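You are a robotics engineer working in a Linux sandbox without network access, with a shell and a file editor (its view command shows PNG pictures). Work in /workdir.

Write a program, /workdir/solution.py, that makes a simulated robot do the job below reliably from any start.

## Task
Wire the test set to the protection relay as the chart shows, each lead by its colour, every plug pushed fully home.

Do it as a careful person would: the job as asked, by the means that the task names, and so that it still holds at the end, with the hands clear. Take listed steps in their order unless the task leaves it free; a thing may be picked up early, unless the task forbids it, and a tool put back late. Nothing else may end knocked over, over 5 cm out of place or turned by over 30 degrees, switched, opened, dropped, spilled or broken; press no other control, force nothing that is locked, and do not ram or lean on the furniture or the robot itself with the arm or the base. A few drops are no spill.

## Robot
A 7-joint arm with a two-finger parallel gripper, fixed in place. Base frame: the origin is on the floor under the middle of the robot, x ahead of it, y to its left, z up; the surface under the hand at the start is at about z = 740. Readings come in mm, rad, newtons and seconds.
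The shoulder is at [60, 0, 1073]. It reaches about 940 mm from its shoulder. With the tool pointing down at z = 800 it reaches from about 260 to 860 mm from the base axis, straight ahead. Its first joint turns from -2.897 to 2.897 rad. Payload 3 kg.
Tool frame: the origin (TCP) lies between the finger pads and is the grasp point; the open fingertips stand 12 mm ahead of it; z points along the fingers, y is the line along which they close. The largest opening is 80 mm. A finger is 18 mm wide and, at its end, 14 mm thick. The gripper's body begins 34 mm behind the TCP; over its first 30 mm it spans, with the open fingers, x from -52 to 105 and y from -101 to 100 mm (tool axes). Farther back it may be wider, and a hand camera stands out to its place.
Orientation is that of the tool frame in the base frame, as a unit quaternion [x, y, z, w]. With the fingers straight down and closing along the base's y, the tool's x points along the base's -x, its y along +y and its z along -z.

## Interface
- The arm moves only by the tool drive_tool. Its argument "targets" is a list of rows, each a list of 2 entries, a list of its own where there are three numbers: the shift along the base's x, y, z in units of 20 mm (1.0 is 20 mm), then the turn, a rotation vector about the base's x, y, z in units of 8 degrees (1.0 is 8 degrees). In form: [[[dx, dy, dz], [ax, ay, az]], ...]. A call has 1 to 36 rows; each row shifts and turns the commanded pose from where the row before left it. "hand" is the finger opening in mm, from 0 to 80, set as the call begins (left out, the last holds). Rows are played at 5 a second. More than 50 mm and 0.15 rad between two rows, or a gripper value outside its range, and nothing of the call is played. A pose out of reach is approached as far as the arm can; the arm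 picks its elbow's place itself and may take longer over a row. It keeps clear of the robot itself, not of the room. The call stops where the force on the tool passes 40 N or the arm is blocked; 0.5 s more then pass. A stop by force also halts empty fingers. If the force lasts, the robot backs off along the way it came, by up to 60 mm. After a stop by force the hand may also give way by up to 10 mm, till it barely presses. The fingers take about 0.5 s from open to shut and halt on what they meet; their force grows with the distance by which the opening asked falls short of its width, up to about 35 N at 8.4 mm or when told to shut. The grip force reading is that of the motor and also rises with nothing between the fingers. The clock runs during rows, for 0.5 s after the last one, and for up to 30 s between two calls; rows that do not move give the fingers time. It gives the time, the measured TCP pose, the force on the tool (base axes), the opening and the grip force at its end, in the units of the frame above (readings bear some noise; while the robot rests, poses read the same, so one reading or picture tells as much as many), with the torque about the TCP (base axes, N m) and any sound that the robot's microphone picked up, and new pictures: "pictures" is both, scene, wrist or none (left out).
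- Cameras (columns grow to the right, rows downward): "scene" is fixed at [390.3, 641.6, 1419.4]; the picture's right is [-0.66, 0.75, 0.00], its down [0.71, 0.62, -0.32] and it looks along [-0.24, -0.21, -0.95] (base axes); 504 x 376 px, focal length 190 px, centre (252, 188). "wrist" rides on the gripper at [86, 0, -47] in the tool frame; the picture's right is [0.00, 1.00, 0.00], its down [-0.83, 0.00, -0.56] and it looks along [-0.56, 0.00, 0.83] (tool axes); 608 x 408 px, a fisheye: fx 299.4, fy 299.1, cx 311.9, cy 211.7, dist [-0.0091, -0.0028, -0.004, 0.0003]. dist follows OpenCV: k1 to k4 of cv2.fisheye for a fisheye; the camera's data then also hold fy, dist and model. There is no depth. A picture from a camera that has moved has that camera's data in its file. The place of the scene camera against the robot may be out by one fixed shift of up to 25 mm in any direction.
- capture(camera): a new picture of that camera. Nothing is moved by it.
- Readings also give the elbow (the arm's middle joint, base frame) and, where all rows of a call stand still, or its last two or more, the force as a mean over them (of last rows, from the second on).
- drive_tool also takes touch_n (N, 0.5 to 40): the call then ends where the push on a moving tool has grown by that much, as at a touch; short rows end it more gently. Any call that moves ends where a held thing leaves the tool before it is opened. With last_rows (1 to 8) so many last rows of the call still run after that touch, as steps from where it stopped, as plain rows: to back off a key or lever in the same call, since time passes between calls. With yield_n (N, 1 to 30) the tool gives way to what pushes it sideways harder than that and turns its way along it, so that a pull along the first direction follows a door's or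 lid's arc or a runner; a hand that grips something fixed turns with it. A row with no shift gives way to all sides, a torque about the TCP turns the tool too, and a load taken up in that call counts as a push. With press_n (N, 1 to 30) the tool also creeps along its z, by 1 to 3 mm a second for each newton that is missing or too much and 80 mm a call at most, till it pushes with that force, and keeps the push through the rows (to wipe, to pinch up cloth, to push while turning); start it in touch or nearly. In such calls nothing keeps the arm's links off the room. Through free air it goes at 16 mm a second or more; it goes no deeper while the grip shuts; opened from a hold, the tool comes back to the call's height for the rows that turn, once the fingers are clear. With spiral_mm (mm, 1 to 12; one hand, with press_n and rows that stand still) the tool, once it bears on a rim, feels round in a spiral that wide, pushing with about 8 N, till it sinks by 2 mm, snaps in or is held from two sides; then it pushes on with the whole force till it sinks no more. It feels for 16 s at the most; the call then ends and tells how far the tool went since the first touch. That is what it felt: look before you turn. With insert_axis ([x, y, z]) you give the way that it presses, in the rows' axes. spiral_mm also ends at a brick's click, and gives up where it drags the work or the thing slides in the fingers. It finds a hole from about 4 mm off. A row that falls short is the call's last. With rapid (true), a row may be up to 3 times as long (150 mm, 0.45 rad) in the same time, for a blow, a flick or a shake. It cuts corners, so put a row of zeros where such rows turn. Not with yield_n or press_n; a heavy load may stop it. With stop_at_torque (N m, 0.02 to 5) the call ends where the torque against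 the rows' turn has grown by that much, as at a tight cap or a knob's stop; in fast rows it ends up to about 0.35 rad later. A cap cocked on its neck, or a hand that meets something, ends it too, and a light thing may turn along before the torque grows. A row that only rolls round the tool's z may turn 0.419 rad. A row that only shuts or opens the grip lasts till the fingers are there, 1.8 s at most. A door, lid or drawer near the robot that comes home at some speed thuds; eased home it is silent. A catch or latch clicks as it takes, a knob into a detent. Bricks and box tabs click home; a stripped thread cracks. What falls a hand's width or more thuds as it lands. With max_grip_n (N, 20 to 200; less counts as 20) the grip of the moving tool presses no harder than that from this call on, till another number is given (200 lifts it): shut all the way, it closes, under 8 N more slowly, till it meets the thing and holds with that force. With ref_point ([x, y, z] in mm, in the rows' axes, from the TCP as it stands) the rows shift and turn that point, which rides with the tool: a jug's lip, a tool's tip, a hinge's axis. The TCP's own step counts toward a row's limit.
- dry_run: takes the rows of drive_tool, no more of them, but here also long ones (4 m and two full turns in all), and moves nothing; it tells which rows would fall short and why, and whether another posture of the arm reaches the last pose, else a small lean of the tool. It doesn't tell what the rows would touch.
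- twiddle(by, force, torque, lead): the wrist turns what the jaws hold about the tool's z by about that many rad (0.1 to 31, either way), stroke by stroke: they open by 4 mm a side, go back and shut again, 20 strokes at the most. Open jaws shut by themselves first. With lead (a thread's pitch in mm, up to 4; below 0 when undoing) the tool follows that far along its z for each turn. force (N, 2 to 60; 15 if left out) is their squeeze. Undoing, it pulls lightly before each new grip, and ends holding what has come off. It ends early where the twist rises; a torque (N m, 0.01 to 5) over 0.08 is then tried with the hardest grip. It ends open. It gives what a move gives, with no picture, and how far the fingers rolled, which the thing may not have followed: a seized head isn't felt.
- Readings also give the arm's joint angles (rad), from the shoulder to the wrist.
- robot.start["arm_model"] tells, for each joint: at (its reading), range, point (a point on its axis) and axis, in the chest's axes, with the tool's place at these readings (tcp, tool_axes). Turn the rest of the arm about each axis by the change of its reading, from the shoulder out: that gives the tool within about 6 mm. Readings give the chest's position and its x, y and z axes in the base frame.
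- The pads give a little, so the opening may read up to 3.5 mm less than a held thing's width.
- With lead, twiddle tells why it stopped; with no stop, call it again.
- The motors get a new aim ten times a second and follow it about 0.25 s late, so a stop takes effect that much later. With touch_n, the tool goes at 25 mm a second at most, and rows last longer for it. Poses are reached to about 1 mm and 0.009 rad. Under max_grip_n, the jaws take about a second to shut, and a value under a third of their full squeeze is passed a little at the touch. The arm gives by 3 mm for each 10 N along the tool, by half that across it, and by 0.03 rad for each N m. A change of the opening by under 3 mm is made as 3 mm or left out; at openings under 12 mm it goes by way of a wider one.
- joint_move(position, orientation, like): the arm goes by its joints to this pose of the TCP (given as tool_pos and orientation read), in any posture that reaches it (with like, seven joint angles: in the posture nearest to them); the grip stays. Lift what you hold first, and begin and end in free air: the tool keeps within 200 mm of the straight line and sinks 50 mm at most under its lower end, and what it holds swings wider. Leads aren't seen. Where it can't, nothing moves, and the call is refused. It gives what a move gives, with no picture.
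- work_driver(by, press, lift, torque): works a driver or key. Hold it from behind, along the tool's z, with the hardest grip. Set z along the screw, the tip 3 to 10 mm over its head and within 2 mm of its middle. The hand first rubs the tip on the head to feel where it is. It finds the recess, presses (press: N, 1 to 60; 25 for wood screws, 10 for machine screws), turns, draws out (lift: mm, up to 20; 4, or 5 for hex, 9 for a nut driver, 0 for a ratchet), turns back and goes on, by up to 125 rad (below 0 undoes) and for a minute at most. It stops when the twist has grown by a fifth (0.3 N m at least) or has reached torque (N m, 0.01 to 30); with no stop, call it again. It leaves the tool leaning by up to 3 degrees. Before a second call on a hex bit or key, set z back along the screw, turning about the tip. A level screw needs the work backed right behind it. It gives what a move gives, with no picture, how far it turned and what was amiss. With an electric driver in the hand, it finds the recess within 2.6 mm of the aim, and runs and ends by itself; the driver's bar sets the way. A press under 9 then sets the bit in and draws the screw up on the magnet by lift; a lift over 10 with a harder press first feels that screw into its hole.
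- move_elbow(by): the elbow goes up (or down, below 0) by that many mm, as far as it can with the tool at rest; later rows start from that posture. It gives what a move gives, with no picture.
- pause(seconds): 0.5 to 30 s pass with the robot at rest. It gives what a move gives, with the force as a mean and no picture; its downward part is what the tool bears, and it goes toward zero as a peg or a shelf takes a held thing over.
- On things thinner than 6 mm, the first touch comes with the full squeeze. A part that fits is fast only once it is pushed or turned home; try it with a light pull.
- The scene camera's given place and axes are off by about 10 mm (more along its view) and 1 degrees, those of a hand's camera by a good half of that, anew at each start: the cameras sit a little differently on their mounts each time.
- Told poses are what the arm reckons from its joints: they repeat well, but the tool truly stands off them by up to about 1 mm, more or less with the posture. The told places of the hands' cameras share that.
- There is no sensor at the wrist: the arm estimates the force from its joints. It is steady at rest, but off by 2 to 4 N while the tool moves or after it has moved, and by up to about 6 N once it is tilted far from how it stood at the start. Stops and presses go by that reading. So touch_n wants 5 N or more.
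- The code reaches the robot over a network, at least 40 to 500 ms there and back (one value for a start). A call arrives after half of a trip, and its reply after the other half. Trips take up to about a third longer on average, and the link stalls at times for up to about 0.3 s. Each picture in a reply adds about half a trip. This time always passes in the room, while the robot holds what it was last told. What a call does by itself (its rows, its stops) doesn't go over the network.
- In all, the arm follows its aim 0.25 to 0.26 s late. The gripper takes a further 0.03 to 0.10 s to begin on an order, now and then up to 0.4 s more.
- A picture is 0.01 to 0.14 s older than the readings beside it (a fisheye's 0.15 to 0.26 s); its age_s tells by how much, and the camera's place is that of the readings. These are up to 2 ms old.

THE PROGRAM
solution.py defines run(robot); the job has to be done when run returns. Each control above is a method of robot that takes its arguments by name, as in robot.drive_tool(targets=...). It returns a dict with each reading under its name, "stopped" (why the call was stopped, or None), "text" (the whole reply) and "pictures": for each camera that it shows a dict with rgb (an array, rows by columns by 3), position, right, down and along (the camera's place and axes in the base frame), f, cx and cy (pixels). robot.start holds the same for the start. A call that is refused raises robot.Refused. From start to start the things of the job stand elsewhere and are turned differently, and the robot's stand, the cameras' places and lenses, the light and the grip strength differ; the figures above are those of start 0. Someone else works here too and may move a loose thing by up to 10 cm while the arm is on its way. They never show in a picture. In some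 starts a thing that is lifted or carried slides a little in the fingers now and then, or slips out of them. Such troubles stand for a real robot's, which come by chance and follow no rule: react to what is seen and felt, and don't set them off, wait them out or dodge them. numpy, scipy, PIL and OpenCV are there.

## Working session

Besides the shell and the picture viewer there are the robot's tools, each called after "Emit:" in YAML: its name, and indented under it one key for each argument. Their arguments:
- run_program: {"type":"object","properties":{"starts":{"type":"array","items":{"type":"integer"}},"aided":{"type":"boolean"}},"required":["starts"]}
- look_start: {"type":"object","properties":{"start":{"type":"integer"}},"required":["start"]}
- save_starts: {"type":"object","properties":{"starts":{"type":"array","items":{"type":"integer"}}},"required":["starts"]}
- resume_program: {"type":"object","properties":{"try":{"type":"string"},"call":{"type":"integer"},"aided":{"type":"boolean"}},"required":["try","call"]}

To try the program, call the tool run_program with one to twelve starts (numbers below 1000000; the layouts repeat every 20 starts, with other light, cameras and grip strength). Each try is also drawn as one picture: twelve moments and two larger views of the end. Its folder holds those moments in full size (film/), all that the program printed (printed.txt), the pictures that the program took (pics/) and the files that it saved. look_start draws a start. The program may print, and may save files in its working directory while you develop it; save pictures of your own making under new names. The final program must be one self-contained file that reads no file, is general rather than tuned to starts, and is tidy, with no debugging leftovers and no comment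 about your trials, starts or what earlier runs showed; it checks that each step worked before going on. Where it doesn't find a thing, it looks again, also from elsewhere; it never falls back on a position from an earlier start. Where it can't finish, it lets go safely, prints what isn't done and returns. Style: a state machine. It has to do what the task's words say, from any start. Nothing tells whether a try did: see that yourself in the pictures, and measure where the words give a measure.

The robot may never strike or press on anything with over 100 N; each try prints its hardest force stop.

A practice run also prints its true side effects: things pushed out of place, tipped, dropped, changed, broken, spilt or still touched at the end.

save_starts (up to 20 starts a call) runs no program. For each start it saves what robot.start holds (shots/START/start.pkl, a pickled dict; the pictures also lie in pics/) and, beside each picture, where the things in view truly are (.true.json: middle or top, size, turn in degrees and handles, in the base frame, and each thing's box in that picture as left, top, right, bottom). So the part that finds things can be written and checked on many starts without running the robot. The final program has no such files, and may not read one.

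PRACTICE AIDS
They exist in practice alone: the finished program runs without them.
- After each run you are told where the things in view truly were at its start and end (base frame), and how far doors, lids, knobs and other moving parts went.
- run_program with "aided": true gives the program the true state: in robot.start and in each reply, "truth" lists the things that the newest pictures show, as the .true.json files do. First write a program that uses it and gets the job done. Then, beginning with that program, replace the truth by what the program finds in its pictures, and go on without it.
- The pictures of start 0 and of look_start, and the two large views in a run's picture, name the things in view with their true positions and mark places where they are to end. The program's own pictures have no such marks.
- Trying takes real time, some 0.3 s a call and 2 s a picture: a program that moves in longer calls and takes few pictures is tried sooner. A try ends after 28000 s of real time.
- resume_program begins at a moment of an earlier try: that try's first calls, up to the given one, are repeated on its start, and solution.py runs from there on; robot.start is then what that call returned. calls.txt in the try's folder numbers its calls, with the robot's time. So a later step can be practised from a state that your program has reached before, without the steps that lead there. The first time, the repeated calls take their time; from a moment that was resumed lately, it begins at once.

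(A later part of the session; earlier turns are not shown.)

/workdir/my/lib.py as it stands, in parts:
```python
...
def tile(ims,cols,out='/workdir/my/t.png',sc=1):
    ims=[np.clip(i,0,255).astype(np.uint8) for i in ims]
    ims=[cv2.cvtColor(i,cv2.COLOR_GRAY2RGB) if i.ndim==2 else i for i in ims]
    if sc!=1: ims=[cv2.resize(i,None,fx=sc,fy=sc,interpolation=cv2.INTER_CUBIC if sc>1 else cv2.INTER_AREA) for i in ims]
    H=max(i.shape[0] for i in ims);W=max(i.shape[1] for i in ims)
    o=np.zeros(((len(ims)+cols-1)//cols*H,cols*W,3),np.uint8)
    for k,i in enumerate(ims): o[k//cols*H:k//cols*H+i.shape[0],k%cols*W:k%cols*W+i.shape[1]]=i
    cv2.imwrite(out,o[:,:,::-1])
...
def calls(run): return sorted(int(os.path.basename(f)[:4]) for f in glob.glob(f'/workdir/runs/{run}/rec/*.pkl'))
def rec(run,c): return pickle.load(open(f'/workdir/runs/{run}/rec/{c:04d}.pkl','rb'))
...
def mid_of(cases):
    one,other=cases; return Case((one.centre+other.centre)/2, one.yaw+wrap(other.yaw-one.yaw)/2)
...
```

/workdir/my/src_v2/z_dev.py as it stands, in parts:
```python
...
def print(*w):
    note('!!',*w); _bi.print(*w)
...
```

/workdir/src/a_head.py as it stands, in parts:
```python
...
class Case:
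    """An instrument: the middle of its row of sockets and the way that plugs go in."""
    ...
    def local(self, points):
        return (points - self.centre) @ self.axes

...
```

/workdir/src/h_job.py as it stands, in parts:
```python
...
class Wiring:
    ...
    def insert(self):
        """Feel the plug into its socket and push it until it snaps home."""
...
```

```bash
cd /workdir; cat src/d_plugs.py; cat my/lib.py my/show.py; ls runs runs/013_start15
```

```text
# ---------------------------------------------------------------- finding plugs and cords

BARE, HIDDEN, UNCLEAR = range(len(COLOURS), len(COLOURS) + 3)   # pixel labels beside the leads' colours

# A plug along its axis, from its middle: round shroud, chamfered square body, conical tail.
PLUG_TIP, PLUG_SHOULDER, PLUG_REAR, PLUG_TAIL = 31.5, 11.5, -20.2, -31.5
PLUG_HALF = 6.0
CORD_RADIUS = 2.0


def prism(*sections):
    return np.array([[s, y, z] for s, outline in sections for y, z in outline])


def circle(radius):
    return radius * heading(np.arange(0.0, 360.0, 30.0))[:, :2]


def octagon(half, chamfer=2.0):
    return [p for a, b in product((-1, 1), (-1, 1))
            for p in ((a * half, b * (half - chamfer)), (a * (half - chamfer), b * half))]


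PLUG_PARTS = (
    prism((PLUG_TIP, circle(3.8)), (PLUG_SHOULDER, circle(3.8))),
    prism((PLUG_SHOULDER, octagon(PLUG_HALF)), (PLUG_REAR + 1, octagon(PLUG_HALF)), (PLUG_REAR, octagon(PLUG_HALF - 1))),
    prism((PLUG_REAR, circle(4.4)), (PLUG_TAIL, circle(2.6))),
    prism((PLUG_TAIL, circle(CORD_RADIUS)), (PLUG_TAIL - 9, circle(CORD_RADIUS))),
)


@dataclass
class Plug:
    colour: int
    centre: np.ndarray
    yaw: float
    pitch: float = 0.0
    match: float = 0.0
    twin: object = None     # the lead's other plug, whose colour is no evidence against this one

    @cached_property
    def axes(self):
        return frame(self.yaw, self.pitch)

    def at(self, along):
        return self.centre + np.multiply.outer(along, self.axes[:, 0])

    def parts(self):
        axes = self.axes
        return [self.centre + part @ axes.T for part in PLUG_PARTS]

    def distance(self, points, cord=0.0):
        """How far the points are from the plug and this length of its cord, taken as a bar as thick as its body."""
        along = np.clip((points - self.centre) @ self.axes[:, 0], PLUG_TAIL + 6 - cord, PLUG_TIP - 6)
        return np.linalg.norm(points - self.at(along), axis=-1) - PLUG_HALF


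def outline_distance(view, parts, pixels):
    """Pixel distance outside (below 0: inside) the outline of convex parts, each given by its corners."""
    nearest = np.full(len(pixels), np.inf)
    for part in parts:
        corners = view.project(part)
        corners = corners[cv2.convexHull(corners.astype(np.float32), returnPoints=False)[:, 0]]
        edges = np.roll(corners, -1, 0) - corners
        normals = edges[:, ::-1] * [1, -1] / (np.linalg.norm(edges, axis=1, keepdims=True) + 1e-9)
        nearest = np.minimum(nearest, (pixels @ normals.T - (corners * normals).sum(1)).max(1))
    return nearest


def paint(mask, view, corners, value=1):
    """Fill the outline of a convex thing; its edges are sampled because the lens bends them."""
    share = np.linspace(0, 1, 9)[:, None]
    for a, b, c in combinations(corners, 3):
        rim = np.concatenate([a + share * (b - a), b + share * (c - b), c + share * (a - c)])
        cv2.fillPoly(mask, [np.round(view.project(rim)).astype(np.int32)], value)


def finger_parts(gap):
    """The pads and the links behind them, in the tool's frame, with a margin."""
    parts = []
    for side in (-1, 1):
        inner = gap / 2 - 1.5
        parts.append(grid([-10, 10.5], [side * inner, side * (inner + 17)], [-13, 13.5]))
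        parts.append(np.concatenate([grid([-12, 12], [side * (inner + 8), side * (inner + 18)], [-2]),
                                     grid([-14, 14], [side * (inner + 12), side * (inner + 42)], [-36])]))
    return parts


def label_pixels(view, cases, tool, gap):
    """Give each pixel the colour of the lead that it shows, or BARE (bench), HIDDEN (hand, cases) or UNCLEAR."""
    height, width = view.rgb.shape[:2]
    hidden = (~view.within(grid(range(height), range(width))[:, ::-1])).reshape(height, width).astype(np.uint8)
    position, axes = tool
    for part in finger_parts(gap) + [grid([-20, 22], [-105, 105], [-33, -40])]:
        paint(hidden, view, position + part @ axes.T)
    for case in cases:
        paint(hidden, view, case.corners(1.0))
    paint(hidden, view, np.array([case.at(ahead, 0.0, 4.0 - SOCKET_HEIGHT)
                                  for case in cases for ahead in (8.0, CASE_DEPTH)]))
    seen = hidden == 0

    level = np.log(cv2.GaussianBlur(view.rgb, (0, 0), 0.5) + 6)
    shade = level - np.median(level[seen], 0) if seen.any() else level
    for tolerance in (0.55, 0.3):
        cast = shade - shade.mean(-1, keepdims=True)
        bench = (seen & (np.abs(cast).max(-1) < 0.06) & (np.abs(shade.mean(-1)) < tolerance)).astype(np.float32)
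        weight = smooth(bench)[..., None]
        shade = level - smooth(level * bench[..., None]) / np.maximum(weight, 1e-12)

    red, green, blue = np.moveaxis(shade, -1, 0)
    light, cool = shade.mean(-1), blue - red
    tests = {"yellow": (np.minimum(red, green) - blue > 0.42) & (light > -0.9),
             "red": red - green > 0.5,
             "green": (green - red > 0.42) & (green - blue > 0.08),
             "blue": (cool > 0.72) & (blue - green > 0.2)}
    off_fringe = cv2.dilate(np.any(list(tests.values()), 0).astype(np.uint8), np.ones((5, 5))) == 0
    tests = {"white": off_fringe & (light > 0.0) & (cool > 0.07) & (cool + 0.3 * light > 0.17),
             "black": off_fringe & (light < -0.22) & (np.clip(5 * cool, -0.1, 0.8) - light > 1.0), **tests}
    near_plain = cv2.dilate((tests["white"] | tests["black"]).astype(np.uint8), np.ones((7, 7))) > 0
    labels = np.full((height, width), BARE, np.uint8)
    labels[np.where(off_fringe, cool > 0.14, near_plain | ((cool > 0.14) & (light > 0.05)))] = UNCLEAR
    for colour, test in tests.items():
        labels[test] = COLOURS.index(colour)
    labels[~seen] = HIDDEN
    return labels


def smooth(image):
    """A blur that is mostly local but reaches far where there is nothing near."""
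    small = cv2.resize(image, None, fx=0.25, fy=0.25, interpolation=cv2.INTER_AREA)
    small = cv2.GaussianBlur(small, (0, 0), 3) + 0.01 * cv2.GaussianBlur(small, (0, 0), 25)
    return cv2.resize(small, image.shape[1::-1])


def labels_at(view, points):
    """The labels of the pixels that show these points."""
    pixels = np.round(view.project(points)).astype(int)
    inside = view.within(pixels)
    pixels = np.where(inside[..., None], pixels, 0)
    return np.where(inside, view.labels[pixels[..., 1], pixels[..., 0]], HIDDEN)


def steep_labels(views, points):
    """labels_at for each view, but for each point only from the three nearest views that see it steeply."""
    ways = np.stack([view.position - points for view in views])
    distances = np.linalg.norm(ways, axis=-1)
    votes = np.where(ways[..., 2] > 0.6 * distances, np.stack([labels_at(view, points) for view in views]), HIDDEN)
    ranks = np.where(votes == HIDDEN, np.inf, distances).argsort(0).argsort(0)
    return np.where(ranks < 3, votes, HIDDEN)


def evidence_round(view, plug, margin):
    """The pixels on and round a plug that show bench or its colour, and which of them show its colour."""
    parts = plug.parts()
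    corners = view.project(np.concatenate(parts))
    scale = view.focal[0] / np.linalg.norm(plug.centre - view.position)
    stride = max(1, int(scale / 1.3))
    low = np.maximum(corners.min(0) - margin * scale, 0).astype(int)
    high = np.minimum(corners.max(0) + margin * scale, view.labels.shape[::-1]).astype(int)
    pixels = grid(range(low[0], high[0], stride), range(low[1], high[1], stride))
    distance = outline_distance(view, parts, pixels) / scale
    labels = view.labels[tuple(pixels[:, ::-1].astype(int).T)]
    known = (distance < margin) & ((labels == plug.colour) | (labels == BARE))
    if plug.twin is not None and plug.twin.distance(plug.centre) < 70:
        known &= (distance < 0) | (outline_distance(view, plug.twin.parts(), pixels) > 2.0 * scale)
    share_seen = known[distance < 0].mean() if (distance < 0).any() else 0.0
    return pixels[known], (labels == plug.colour)[known].astype(float), scale, share_seen


def fit_plug(views, guess, moves, stiffness):
    """Fit a plug's outline to the views. moves: the allowed changes of (x, y, z, yaw, pitch), one a row.

    How far its colour bleeds over the outline is fitted too, or that would be taken for nearness.
    """
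    def moved(x):
        change = x[:-1] @ moves
        return replace(guess, centre=guess.centre + change[:3], yaw=guess.yaw + change[3], pitch=guess.pitch + change[4])

    def misfit(x, evidence, blur):
        parts = moved(x).parts()
        errors = [np.clip(0.5 - (outline_distance(view, parts, pixels) - x[-1]) / (blur * scale), 0, 1) - own
                  for view, (pixels, own, scale, _) in zip(views, evidence)]
        return np.concatenate(errors + [x * [*stiffness, 2.0]])

    x = np.zeros(len(moves) + 1)
    for margin, blur in ((6.0, 4.0), (3.0, 1.5)):
        evidence = [evidence_round(view, moved(x), margin) for view in views]
        step = least_squares(lambda dx: misfit(x + dx - 1, evidence, blur), np.ones(len(x)),
                             diff_step=0.05, xtol=0.01, ftol=1e-3, max_nfev=15)
        x = x + step.x - 1
    plug = moved(x)
    plug.match = outline_match(views, plug)
    return plug


def outline_match(views, plug):
    """The overlap (0 to 1) of a plug's outline with its colour, lessened where little of it is seen."""
    both = either = 0.0
    shares = []
    for view in views:
        pixels, own, scale, share_seen = evidence_round(view, plug, 3.0)
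        inside = outline_distance(view, plug.parts(), pixels) < 0
        both += (inside * own).sum()
        either += np.maximum(inside, own).sum()
        shares.append(share_seen)
    return both / max(either, 1.0) * min(1.0, max(shares) / 0.6)


def plug_pattern():
    """Places (along, across) on a plug seen from above, just to its left, just to its right and before its tip."""
    places = grid(np.arange(-42.0, 41.0, 2.0), np.arange(-11.0, 11.1, 2.0))
    along, across = places[:, 0], np.abs(places[:, 1])
    radius = np.select([along > PLUG_SHOULDER, along > PLUG_REAR, along > PLUG_TAIL], [3.8, PLUG_HALF, 3.3], CORD_RADIUS)
    beside = (across > radius + 2.5) & (across < radius + 7) & (along < PLUG_TIP)
    return (places[(across < radius) & (along < PLUG_TIP)], places[beside & (places[:, 1] > 0)],
            places[beside & (places[:, 1] < 0)], places[(along > PLUG_TIP + 3) & (across < 6)])


def plug_guesses(views, colour, region, cell=2.0):
    """Poses at which a plug of this colour may lie. region: a 2-d array of points at a lying plug's height.

    One free side is enough, as the lead's other plug may lie against the other.
    """
    votes = steep_labels(views, region)
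    bare = (votes == BARE).any(0)
    own = (votes == colour).any(0) & ~bare
    density = cv2.GaussianBlur(own.astype(np.float32), (0, 0), 5 / cell)
    cores = (density > 0.4) & (density == cv2.dilate(density, np.ones((9, 9))))
    filled, own = np.pad(own + 0.5 * (~own & ~bare), 40), np.pad(own, 40)
    yaws = np.arange(0.0, 360.0, 7.5)
    turns = np.stack([heading(yaws)[:, :2], heading(yaws + 90)[:, :2]], 1)
    on, *round_about = [np.round(places @ turns / cell).astype(int) + 40 for places in plug_pattern()]
    shifts = grid(range(-9, 10), range(-9, 10)).astype(int)
    row_way = bearing(region[1, 0] - region[0, 0])

    def mean_over(image, cells, offsets):
        return image[cells[:, None, None, 0] + offsets[..., 0], cells[:, None, None, 1] + offsets[..., 1]].mean(-1)

    guesses = []
    for core in np.argwhere(cores)[np.argsort(-density[cores])[:8]]:
        cells = np.clip(core + shifts, 0, np.array(region.shape[:2]) - 1)
        cells = cells[~bare[cells[:, 0], cells[:, 1]]]
        left, right, before = (mean_over(own, cells, offsets) for offsets in round_about)
        score = mean_over(filled, cells, on) - 0.7 * np.minimum(left, right) - 0.15 * np.maximum(left, right) - 0.15 * before
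        points = region[cells[:, 0], cells[:, 1]]
        for _ in range(2):
            best, turn = np.unravel_index(score.argmax(), score.shape)
            if score[best, turn] > 0.55:
                guesses.append(Plug(colour, points[best], wrap(row_way + yaws[turn]), match=score[best, turn]))
                score[guesses[-1].distance(points[:, None] - 4.0 * heading(row_way + yaws)) < 4] = 0
    return distinct(guesses)


def distinct(plugs):
    kept = []
    for plug in sorted(plugs, key=lambda p: -p.match):
        if all(other.distance(plug.at(-4.0)) > 2 for other in kept):
            kept.append(plug)
    return kept


def settle_plug(views, guess, twin, most=2):
    """The best fit of a lying plug near the guess, pointing either way, to the most nearest views."""
    guess = replace(guess, twin=twin, match=0.0)
    views = sorted((v for v in views if evidence_round(v, guess, 1.0)[3] > 0.3),
                   key=lambda v: np.linalg.norm(v.position - guess.centre))[:most]
    if not views:
        return guess
    turned = replace(guess, centre=guess.at(PLUG_SHOULDER + PLUG_REAR), yaw=wrap(guess.yaw + 180), pitch=-guess.pitch)
    free = [0, 1, 2, 3, 4] if len(views) > 1 else [0, 1, 3]
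    stiffness = np.array([0.02, 0.02, 0.5, 0.02, 0.4])[free]
    return max((fit_plug(views, g, np.eye(5)[free], stiffness) for g in (guess, turned)), key=lambda p: p.match)


def find_plugs(views, colour, region, count):
    """Up to count plugs of this colour that lie in the region, on the bench or else on a heap of cords."""
    found = []
    for lift in (0.0, 10.0, 20.0):
        guesses = [guess for guess in plug_guesses(views, colour, region + lift * UP)
                   if all(plug.distance(guess.at(-4.0)) > 3 for plug in found)][:4]
        for guess in guesses:
            others = [other for other in found + guesses if guess.distance(other.at(-4.0)) > 2 and count == 2]
            plug = settle_plug(views, guess, min(others, key=lambda other: guess.distance(other.centre), default=None))
            if plug.match > 0.62 and plug.centre[2] < region[0, 0, 2] + 30:
                found = distinct(found + [plug])
        if len(found) >= count:
            break
    return found[:count]


CORD_STEP = 5.0


def trace_cord(views, plug, bench, length):
    """Points CORD_STEP apart along the cord that leaves a plug, as far as it can be followed."""
    penalties = []
    for view in views:
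        own = (view.labels == plug.colour).astype(np.uint8)
        off = cv2.distanceTransform(1 - own, cv2.DIST_L2, 3)
        depth = cv2.distanceTransform(own, cv2.DIST_L2, 3)
        penalty = np.minimum(0.3 + 0.4 * off, np.where(view.labels == BARE, 2.0, 0.8))
        penalties.append(np.where(own, 0.3 - 0.15 * np.minimum(depth, 2.0), penalty).astype(np.float32) - 0.8)
    turns, climbs = grid([-27, -16, -7, 0, 7, 16, 27], [-2.5, 0, 2.5]).T
    paths, yaws, costs = plug.at(np.array([[PLUG_TAIL]])), np.array([plug.yaw + 180.0]), np.zeros(1)
    for _ in range(int(length / CORD_STEP)):
        yaw = yaws[:, None] + turns
        tips = paths[:, -1:] + CORD_STEP * heading(yaw) + np.outer(climbs, UP)
        tips[..., 2] = np.maximum(tips[..., 2], bench + CORD_RADIUS)
        cost = costs[:, None] + (turns / 27) ** 2 * 0.7 + 0.06 * np.abs(climbs) + 0.006 * (tips[..., 2] - bench)
        for view, penalty in zip(views, penalties):
            cost += view.sample(penalty, tips)
        if paths.shape[1] > 4:
            retraced = np.linalg.norm(tips[:, :, None] - paths[:, None, :-4], axis=-1).min(-1) < 3.5
            cost += 2.0 * retraced
        order = np.argsort(cost.ravel())
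        states = np.column_stack([tips.reshape(-1, 3) / [1.5, 1.5, 2.5], yaw.ravel() / 10]).round()[order]
        keep = order[np.sort(np.unique(states, axis=0, return_index=True)[1])[:120]]
        paths = np.concatenate([paths[keep // len(turns)], tips.reshape(-1, 1, 3)[keep]], 1)
        yaws, costs = yaw.ravel()[keep], cost.ravel()[keep]
    seen = np.flatnonzero(np.any([labels_at(view, paths[0]) == plug.colour for view in views], 0))
    seen = np.append(0, seen)
    breaks = np.flatnonzero(np.diff(seen) * CORD_STEP > 70)
    return paths[0, :seen[breaks[0] if len(breaks) else -1] + 1]


def covers(views, colour, cord):
    """{colour of a lead that lies over this cord: how far along the cord it first does}."""
    along = np.arange(0.0, CORD_STEP * (len(cord) - 1), 1.0)
    points = np.stack([np.interp(along, CORD_STEP * np.arange(len(cord)), axis) for axis in cord.T], 1)
    round_about = np.concatenate([radius * heading(np.arange(0.0, 360.0, 15.0)) for radius in (3.5, 6.0)])
    votes = np.stack([labels_at(view, points) for view in views])
    distances = np.stack([np.linalg.norm(points - view.position, axis=1) for view in views])
    nearest = np.where(votes == HIDDEN, np.inf, distances).argmin(0)
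    labels = votes[nearest, np.arange(len(points))]
    # Black and white are not told next to a strong colour, so a gap in them proves nothing.
    covered = (labels != colour) & (labels < BARE if COLOURS[colour] in ("black", "white") else labels != HIDDEN)
    found = {}
    for i in np.flatnonzero(covered[1:] & covered[:-1]):
        others = labels_at(views[nearest[i]], points[i] + round_about)
        others = others[(others != colour) & (others < BARE)]
        if len(others) >= 3:
            found.setdefault(int(np.bincount(others).argmax()), along[i])
    return found
import sys,pickle,time,glob,json,os
for f in sorted(glob.glob('/workdir/src/[a-h]_*.py')):
    exec(compile(open(f).read(),f,'exec'))
def tile(ims,cols,out='/workdir/my/t.png',sc=1):
    ims=[np.clip(i,0,255).astype(np.uint8) for i in ims]
    ims=[cv2.cvtColor(i,cv2.COLOR_GRAY2RGB) if i.ndim==2 else i for i in ims]
    if sc!=1: ims=[cv2.resize(i,None,fx=sc,fy=sc,interpolation=cv2.INTER_CUBIC if sc>1 else cv2.INTER_AREA) for i in ims]
    H=max(i.shape[0] for i in ims);W=max(i.shape[1] for i in ims)
    o=np.zeros(((len(ims)+cols-1)//cols*H,cols*W,3),np.uint8)
    for k,i in enumerate(ims): o[k//cols*H:k//cols*H+i.shape[0],k%cols*W:k%cols*W+i.shape[1]]=i
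    cv2.imwrite(out,o[:,:,::-1])
DATA=[f'/workdir/runs/006_start{s}' for s in (0,2)]+sorted(glob.glob('/workdir/runs/008_*'))
def data(d): return pickle.load(open(d+'/data.pkl','rb'))
CAM=np.array([86.3,0,-47.3])
PAL=np.array([[255,0,0],[255,230,0],[0,60,255],[0,0,0],[0,200,0],[255,255,255],[150,130,100],[120,0,120],[255,120,255]])
def tool_of(v):
    A=np.array([[0,1,0],[-.8268,0,-.5625],[-.5625,0,.8268]]).T
    R=v.told_axes@A.T; return v.told_position-R@CAM,R
def calls(run): return sorted(int(os.path.basename(f)[:4]) for f in glob.glob(f'/workdir/runs/{run}/rec/*.pkl'))
def rec(run,c): return pickle.load(open(f'/workdir/runs/{run}/rec/{c:04d}.pkl','rb'))
def rview(run,c,ref=None):
    d=rec(run,c); e=rec(run,ref) if ref else d
    v=View(d['r']['pictures']['wrist'],e['mount']); cases=[Case(*x) for x in e['cases']]
    v.labels=label_pixels(v,cases,(np.array(d['r']['tool_pos']),Rotation.from_quat(d['r']['orientation']).as_matrix()),d['r']['finger_gap'])
    v.d=e; v.cases=cases; v.bench=e['bench']; v.call=c
    return v
def mid_of(cases):
    one,other=cases; return Case((one.centre+other.centre)/2, one.yaw+wrap(other.yaw-one.yaw)/2)
def reg(v,centre,ahead,left):
    a,l=np.meshgrid(np.arange(*ahead,2.0),np.arange(*left,2.0),indexing='ij')
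    return Case(centre,mid_of(v.cases).yaw).at(a,l,v.bench+6-centre[2])
def episodes(run):
    "lists of calls: survey views followed by the close view"
    out=[];cur=[]
    for c in calls(run):
        s=rec(run,c)['state']
        if s=='survey': cur.append(c)
        elif s=='look_closely': out.append(cur+[c]); cur=[]
        else: cur=[]
    return out
SOCK={(c,0):c for c in range(6)}; SOCK.update({(c,1):t for c,t in enumerate([0,2,4,1,5,3])})
# usage: show.py run cols scale call...   (pictures by call number from rec/)
import sys,pickle,cv2,numpy as np
run=sys.argv[1]; cols=int(sys.argv[2]); sc=float(sys.argv[3]); ims=[]
import glob,os
have=sorted(int(os.path.basename(f)[:4]) for f in glob.glob(f'/workdir/runs/{run}/rec/*.pkl'))
for c in sys.argv[4:]:
    c=min(have,key=lambda h:abs(h-int(c)))
    d=pickle.load(open(f'/workdir/runs/{run}/rec/{c:04d}.pkl','rb'))
    im=np.ascontiguousarray(d['r']['pictures']['wrist']['rgb'][::-1,::-1,::-1]).astype(np.uint8)
    im=cv2.resize(im,None,fx=sc,fy=sc,interpolation=cv2.INTER_CUBIC if sc>1 else cv2.INTER_AREA)
    cv2.putText(im,f"{c} {d['state']}",(3,14),0,0.5,(0,255,255),1); ims.append(im)
H,W=ims[0].shape[:2]; o=np.zeros(((len(ims)+cols-1)//cols*H,cols*W,3),np.uint8)
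for k,i in enumerate(ims): o[k//cols*H:k//cols*H+H,k%cols*W:k%cols*W+W]=i
cv2.imwrite('/workdir/my/t.png',o)
runs:
002_start1
003_start1
004_start1
005_start1
006_start0
006_start2
006_start4
006_start6
007_start4
008_start12
008_start13
008_start17
008_start18
008_start4
008_start6
008_start7
008_start9
009_start0
009_start1
009_start2
009_start4
010_start2
011_start2
012_start0
012_start1
012_start2
012_start4
013_start10
013_start11
013_start12
013_start13
013_start14
013_start15
013_start3
013_start5
013_start6
013_start7
013_start8
013_start9

runs/013_start15:
calls.txt
film
film.png
notes.txt
pics
printed.txt
rec
solution.py
```

```bash
cd /workdir; sed -n 1,70p runs/013_start15/notes.txt | cut -c1-200; sed -n 38,58p runs/013_start15/calls.txt | cut -c1-300
```

```text
[0 0s] search
[1 3s] calibrate
[6 15s] [-1.33  1.79 -5.08  0.34 -0.12  0.46] 0.15069354156825335
[6 15s] read_chart
[7 18s] !! chart: red to 1, yellow to 3, blue to 5, black to 2, green to 6, white to 4
[7 18s] touch_bench
[12 30s] bench seen 740.2 felt 740.3 [0.7, -1.6, 1.8]
[13 31s] survey
[16 38s] red [-99.0, -90.0, -39.0] 5 match 0.94 cost 0.4 False
[16 38s] red [-98.0, -46.0, -39.0] 12 match 0.93 cost 0.2 False
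[16 38s] yellow [-65.0, 265.0, -39.0] 8 match 0.85 cost 0.2 False
[16 38s] yellow [-57.0, 222.0, -39.0] 4 match 0.84 cost 0.2 False
[16 38s] blue [-53.0, -184.0, -39.0] -4 match 0.94 cost 0.2 True
[16 38s] blue [-52.0, -139.0, -39.0] -3 match 0.94 cost 0.2 True
[16 38s] black [-82.0, 132.0, -39.0] -10 match 0.86 cost 0.2 True
[16 38s] black [-75.0, 171.0, -39.0] -5 match 0.84 cost 0.2 True
[16 38s] green [-65.0, -264.0, -39.0] -21 match 0.93 cost 0.3 False
[16 38s] green [-81.0, -307.0, -40.0] -21 match 0.92 cost 0.3 False
[16 38s] white [-121.0, 42.0, -38.0] 1 match 0.91 cost 0.1 False
[16 38s] white [-122.0, 87.0, -38.0] 1 match 0.88 cost 0.1 False
[16 38s] look_closely
[17 47s] green (4, 1) [ -64.4 -264.2  -39.1] yaw -21 pitch 0 match 0.93 along -10.0 skew 0 tilt 12.0 gap 20 cost 0.3 pull 0
[17 47s] grasp
[20 52s] short 0.8 gap 20.0 [-0.6, 0.6, 0.9]
[21 54s] shut 11.6
[21 54s] carry
[23 58s] gap 11.6 [0.9, 1.1, 1.1]
[23 58s] insert
[25 63s] touch [-16.6  -0.4  -0.3] end [0.6 0.1 0.4] snap True gap 11.6 [-1.9, -0.2, 1.7]
[25 63s] let_go
[27 65s] survey
[30 72s] red [-99.0, -90.0, -39.0] 5 match 0.93 cost 0.4 False
[30 72s] red [-99.0, -46.0, -39.0] 12 match 0.93 cost 0.2 False
[30 72s] yellow [-57.0, 222.0, -39.0] 5 match 0.86 cost 0.2 False
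[30 72s] yellow [-66.0, 265.0, -39.0] 8 match 0.84 cost 0.2 False
[30 72s] blue [-53.0, -139.0, -39.0] -3 match 0.94 cost 0.2 True
[30 72s] blue [-53.0, -184.0, -39.0] -4 match 0.94 cost 0.9 True
[30 72s] black [-82.0, 132.0, -39.0] -9 match 0.85 cost 0.2 True
[30 72s] black [-75.0, 171.0, -39.0] -5 match 0.84 cost 0.2 True
[30 72s] green [-79.0, -307.0, -40.0] -17 match 0.91 cost 0.6 False
[30 72s] white [-121.0, 42.0, -38.0] 1 match 0.90 cost 0.1 False
[30 72s] white [-122.0, 87.0, -38.0] 1 match 0.89 cost 0.1 False
[30 72s] look_closely
[31 81s] green (4, 0) [ -78.6 -306.9  -39.2] yaw -17 pitch -0 match 0.91 along -10.0 skew 0 tilt 12.0 gap 20 cost 0.6 pull 0
[31 81s] grasp
[34 87s] short 0.4 gap 20.0 [0.0, -0.6, 2.3]
[35 88s] shut 11.6
[35 88s] carry
[37 95s] gap 11.6 [0.3, 0.3, 1.2]
[37 95s] insert
[39 101s] touch [-15.3  -0.   -1.2] end [ 1.2  0.3 -0.2] snap True gap 11.6 [-2.5, -0.9, 3.5]
[39 101s] let_go
[41 103s] survey
[44 110s] red [-99.0, -90.0, -39.0] 5 match 0.93 cost 0.3 False
[44 110s] red [-99.0, -46.0, -39.0] 12 match 0.89 cost 1.1 False
[44 110s] yellow [-57.0, 222.0, -39.0] 5 match 0.85 cost 0.2 False
[44 110s] yellow [-66.0, 265.0, -39.0] 9 match 0.83 cost 0.2 False
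[44 110s] blue [-52.0, -139.0, -38.0] -3 match 0.94 cost 0.2 True
[44 110s] blue [-53.0, -184.0, -38.0] -4 match 0.93 cost 3.0 True
[44 110s] black [-82.0, 132.0, -39.0] -10 match 0.85 cost 0.2 True
[44 110s] black [-75.0, 171.0, -39.0] -5 match 0.84 cost 0.2 True
[44 110s] white [-121.0, 42.0, -38.0] 1 match 0.90 cost 0.7 False
[44 110s] white [-122.0, 87.0, -38.0] 1 match 0.88 cost 0.1 False
[44 110s] look_closely
[45 117s] blue None [ -51.8 -139.1  -38.7] yaw -4 pitch -0 match 0.93 along -10.0 skew 0 tilt 12.0 gap 20 cost 0.2 pull 0
[45 117s] grasp
[48 123s] short 1.4 gap 20.0 [-0.5, -1.4, 1.0]
[49 124s] shut 11.6
[49 124s] put_down
[49 124s] to [-157. -180.  -39.] 0
38 96.5 s drive_tool
39 100.8 s drive_tool
40 101.9 s drive_tool
41 102.9 s drive_tool
42 105.0 s drive_tool
43 107.5 s drive_tool
44 109.9 s drive_tool
45 116.8 s drive_tool
46 118.7 s drive_tool
47 119.8 s drive_tool
48 122.8 s drive_tool
49 123.9 s drive_tool
50 127.2 s drive_tool
51 129.4 s drive_tool
52 131.3 s drive_tool
53 132.7 s drive_tool
54 133.9 s drive_tool
55 134.0 s capture
56 136.2 s drive_tool
57 138.7 s drive_tool
58 147.0 s drive_tool
```

```bash
cd /workdir; rm -f my/t.png; ls runs/013_start15/rec | head -40 | tr '\n' ' '; python3 my/show.py 013_start15 2 1.3 38 43 55 57
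```

```text
0001.pkl 0002.pkl 0003.pkl 0004.pkl 0005.pkl 0006.pkl 0007.pkl 0009.pkl 0010.pkl 0014.pkl 0015.pkl 0016.pkl 0017.pkl 0028.pkl 0029.pkl 0030.pkl 0031.pkl 0042.pkl 0043.pkl 0044.pkl 0045.pkl 0054.pkl 0055.pkl 0056.pkl 0057.pkl 0058.pkl 0069.pkl 0070.pkl 0071.pkl 0072.pkl 0081.pkl 0082.pkl 0083.pkl 0084.pkl 0095.pkl 0097.pkl 0098.pkl 0099.pkl 0110.pkl 0111.pkl 
```

```bash
cd /workdir; sed -n 70,90p runs/013_start15/notes.txt | cut -c1-250; python3 my/show.py 013_start15 2 1.3 44 45 54 56; python3 - <<'E'
import sys; sys.path.insert(0,'my')
from lib import *
for c in (45,54,55,56):
    d=rec('013_start15',c); r=d['r']; m=mid_of([Case(*x) for x in d['cases']])
    print(c,r['text'][:700]); print(m.local(np.array(r['tool_pos'])) if 'tool_pos' in r else None)
E
```

```text
[49 124s] to [-157. -180.  -39.] 0
[50 127s] left [ 1. -0. 26.] 11.6 [3.9, 0.0, 1.2]
[51 129s] let_go
[53 133s] survey
[54 133s] STOP stopped in row 4: the force on the tool passed its limit at 48 N (the readings are from after the stop); the commanded pose is now the measured one [9.5, 15.9, -8.3]
[57 139s] red [-100.0, -46.0, -39.0] 12 match 0.93 cost 1.2 False
[57 139s] red [-102.0, -89.0, -39.0] 6 match 0.93 cost 0.2 False
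[57 139s] yellow [-57.0, 222.0, -39.0] 5 match 0.86 cost 0.2 False
[57 139s] yellow [-66.0, 265.0, -39.0] 8 match 0.84 cost 0.2 False
[57 139s] blue [-108.0, -171.0, -39.0] -17 match 0.93 cost 8.7 True
[57 139s] blue [-131.0, -182.0, -39.0] -20 match 0.92 cost 12.3 True
[57 139s] black [-82.0, 132.0, -39.0] -9 match 0.84 cost 1.0 True
[57 139s] black [-75.0, 171.0, -39.0] -5 match 0.83 cost 0.2 True
[57 139s] white [-10.0, -207.0, -39.0] 86 match 0.92 None False
[57 139s] white [-122.0, 42.0, -37.0] 1 match 0.89 cost 2.9 False
[57 139s] look_closely
[58 147s] white (5, 0) [-120.9   42.   -37.6] yaw 1 pitch 0 match 0.89 along -10.0 skew 0 tilt 12.0 gap 20 cost 1.9 pull 0
[58 147s] grasp
[61 153s] short 0.4 gap 20.0 [1.3, -1.4, 1.7]
[62 154s] shut 11.6
[62 154s] carry
45 t: 116.8
tool_pos: [619.4, -228.4, 862.3]
orientation: [0.0, 0.992, -0.001, -0.13]
contact_force: [0.4, 0.6, 3.9]
mean force: [0.76, 0.2, 2.84]
ft_torque: [0.09, -0.16, 0.16]
finger_gap: 0.0
grasp_force: 25.3
joint angles: [-0.138, 0.578, -0.251, 1.792, 0.049, 1.03, -0.398]
elbow: [294.0, -53.0, 1294.0]
joints allow a turn about the tool's z of: [2.967, -3.491]
chest position: [-0.0, -0.0, 1072.9]
chest axes: [[1.0, 0.0, 0.0], [0.0, 1.0, 0.0], [0.0, 0.0, 1.0]]
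[   9.70222867 -138.14689413   77.01078262]
54 t: 133.9
tool_pos: [455.6, -279.1, 883.9]
orientation: [-0.004, 1.0, 0.01, 0.001]
contact_force: [9.5, 15.9, -8.3]
ft_torque: [0.11, -0.39, -0.24]
finger_gap: 0.7
grasp_force: 0.0
joint angles: [-0.513, 0.14, -0.103, 2.445, 0.061, 0.569, -0.674]
elbow: [165.1, -69.2, 1373.8]
joints allow a turn about the tool's z of: [2.793, -2.967]
chest position: [0.5, 0.3, 1072.9]
chest axes: [[1.0, 0.0, -0.0007], [0.0, 1.0, -0.0003], [0.0007, 0.0003, 1.0]]
stops so far: 1, the hardest at 48 N
stopped in row 4: the force on the tool passed its limit at 48 N (the readings are from after the stop); the commanded pose is now the measured one
[-154.0429873  -189.02355133   98.61078262]
55 taken
None
56 t: 136.2
tool_pos: [483.5, -97.4, 946.0]
orientation: [0.001, 0.991, -0.005, -0.131]
contact_force: [-0.3, 0.1, 0.0]
mean force: [0.17, -0.11, 0.06]
ft_torque: [0.07, -0.13, -0.05]
finger_gap: 0.0
grasp_force: 28.2
joint angles: [-0.271, -0.014, 0.066, 2.398, -0.072, 1.018, -0.157]
elbow: [136.1, -14.9, 1389.9]
joints allow a turn about the tool's z of: [2.094, -3.491]
chest position: [0.1, 0.0, 1072.8]
chest axes: [[1.0, 0.0, 0.0], [0.0, 1.0, 0.0], [0.0, 0.0, 1.0]]
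stops so far: 1, the hardest at 48 N
[-126.33899848   -7.29356205  160.71078262]
```

View /workdir/my/t.png

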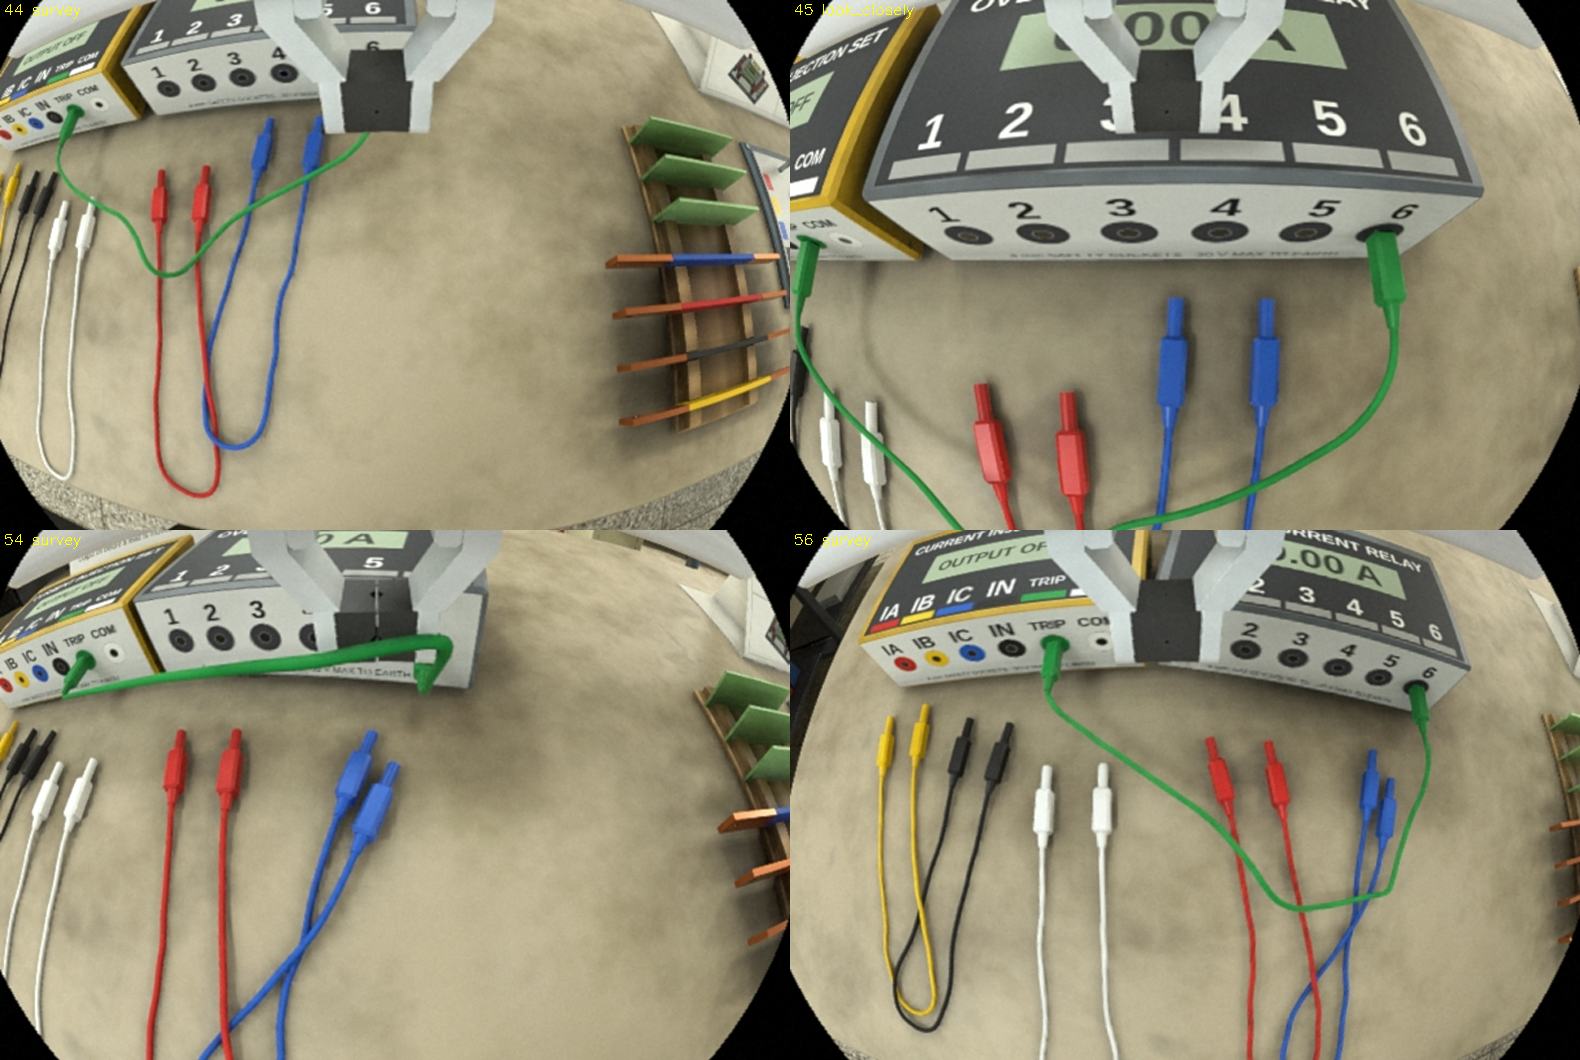

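```bash
cd /workdir; rm -f my/t.png; for s in 5 6 9 14 7 12; do echo == $s; grep -n -m3 'STOP' runs/013_start$s/notes.txt | cut -c1-220; done; python3 - <<'E'
import sys; sys.path.insert(0,'my')
from lib import *
ims=[]
for s,c in ((5,189),(6,173),(9,148),(14,139)):
    cs=calls(f'013_start{s}'); i=min(range(len(cs)),key=lambda i:abs(cs[i]-c))
    for k in (cs[i-1],cs[i]):
        im=np.ascontiguousarray(rec(f'013_start{s}',k)['r']['pictures']['wrist']['rgb'][::-1,::-1]); cv2.putText(im,f'{s}:{k}',(3,14),0,0.5,(255,255,0),1); ims.append(im)
tile(ims,2,sc=1.1)
E
```

```text
== 5
222:[174 418s] STOP stopped in row 19: the held thing left the tool; the commanded pose is now the measured one [-1.1, 3.1, 0.1]
239:[189 452s] STOP stopped in row 3: the force on the tool passed its limit at 52 N (the readings are from after the stop); the commanded pose is now the measured one [-3.2, 3.0, 0.8]
306:[250 587s] STOP stopped in row 2: the force on the tool passed its limit at 162 N (the readings are from after the stop); the commanded pose is now the measured one [-3.7, 3.2, 4.0]
== 6
224:[173 488s] STOP stopped in row 8: the force on the tool passed its limit at 48 N (the readings are from after the stop); the commanded pose is now the measured one [11.5, -8.8, -5.7]
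976:[725 1687s] STOP stopped in row 5: the held thing left the tool; the commanded pose is now the measured one [-1.3, -1.4, 1.0]
1078:[821 1938s] STOP stopped in row 3: the force on the tool passed its limit at 85 N (the readings are from after the stop); the commanded pose is now the measured one [1.7, -1.4, 0.9]
== 9
198:[148 363s] STOP stopped in row 4: the force on the tool passed its limit at 45 N (the readings are from after the stop); the commanded pose is now the measured one [1.6, 5.3, -4.5]
358:[280 726s] STOP stopped in row 4: the force on the tool passed its limit at 51 N (the readings are from after the stop); the commanded pose is now the measured one [1.5, -4.8, -0.2]
385:[308 799s] STOP stopped in row 8: the force on the tool passed its limit at 47 N (the readings are from after the stop); the commanded pose is now the measured one [9.7, -10.3, -4.8]
== 14
179:[139 327s] STOP stopped in row 4: the force on the tool passed its limit at 56 N (the readings are from after the stop); the commanded pose is now the measured one [19.2, -4.7, -15.2]
180:[141 329s] STOP stopped in row 4: the force on the tool passed its limit at 46 N (the readings are from after the stop); the commanded pose is now the measured one [1.8, -1.9, 0.5]
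310:[249 578s] STOP stopped in row 2: the force on the tool passed its limit at 147 N (the readings are from after the stop); the commanded pose is now the measured one [-2.6, -2.3, 3.6]
== 7
373:[263 799s] STOP stopped in row 3: the held thing left the tool; the commanded pose is now the measured one [8.0, -6.7, -6.0]
420:[293 872s] STOP stopped in row 4: the held thing left the tool; the commanded pose is now the measured one [0.5, -2.3, -1.7]
505:[363 1101s] STOP stopped in row 6: the held thing left the tool; the commanded pose is now the measured one [0.8, 0.4, -2.2]
== 12
307:[226 561s] STOP stopped in row 5: the force on the tool passed its limit at 42 N (the readings are from after the stop); the commanded pose is now the measured one [-4.7, 1.5, -2.4]
402:[303 779s] STOP stopped in row 3: the force on the tool passed its limit at 62 N (the readings are from after the stop); the commanded pose is now the measured one [0.3, 1.1, 3.1]
407:[322 801s] STOP stopped in row 3: the force on the tool passed its limit at 123 N (the readings are from after the stop); the commanded pose is now the measured one [-1.0, 0.5, 3.7]
```

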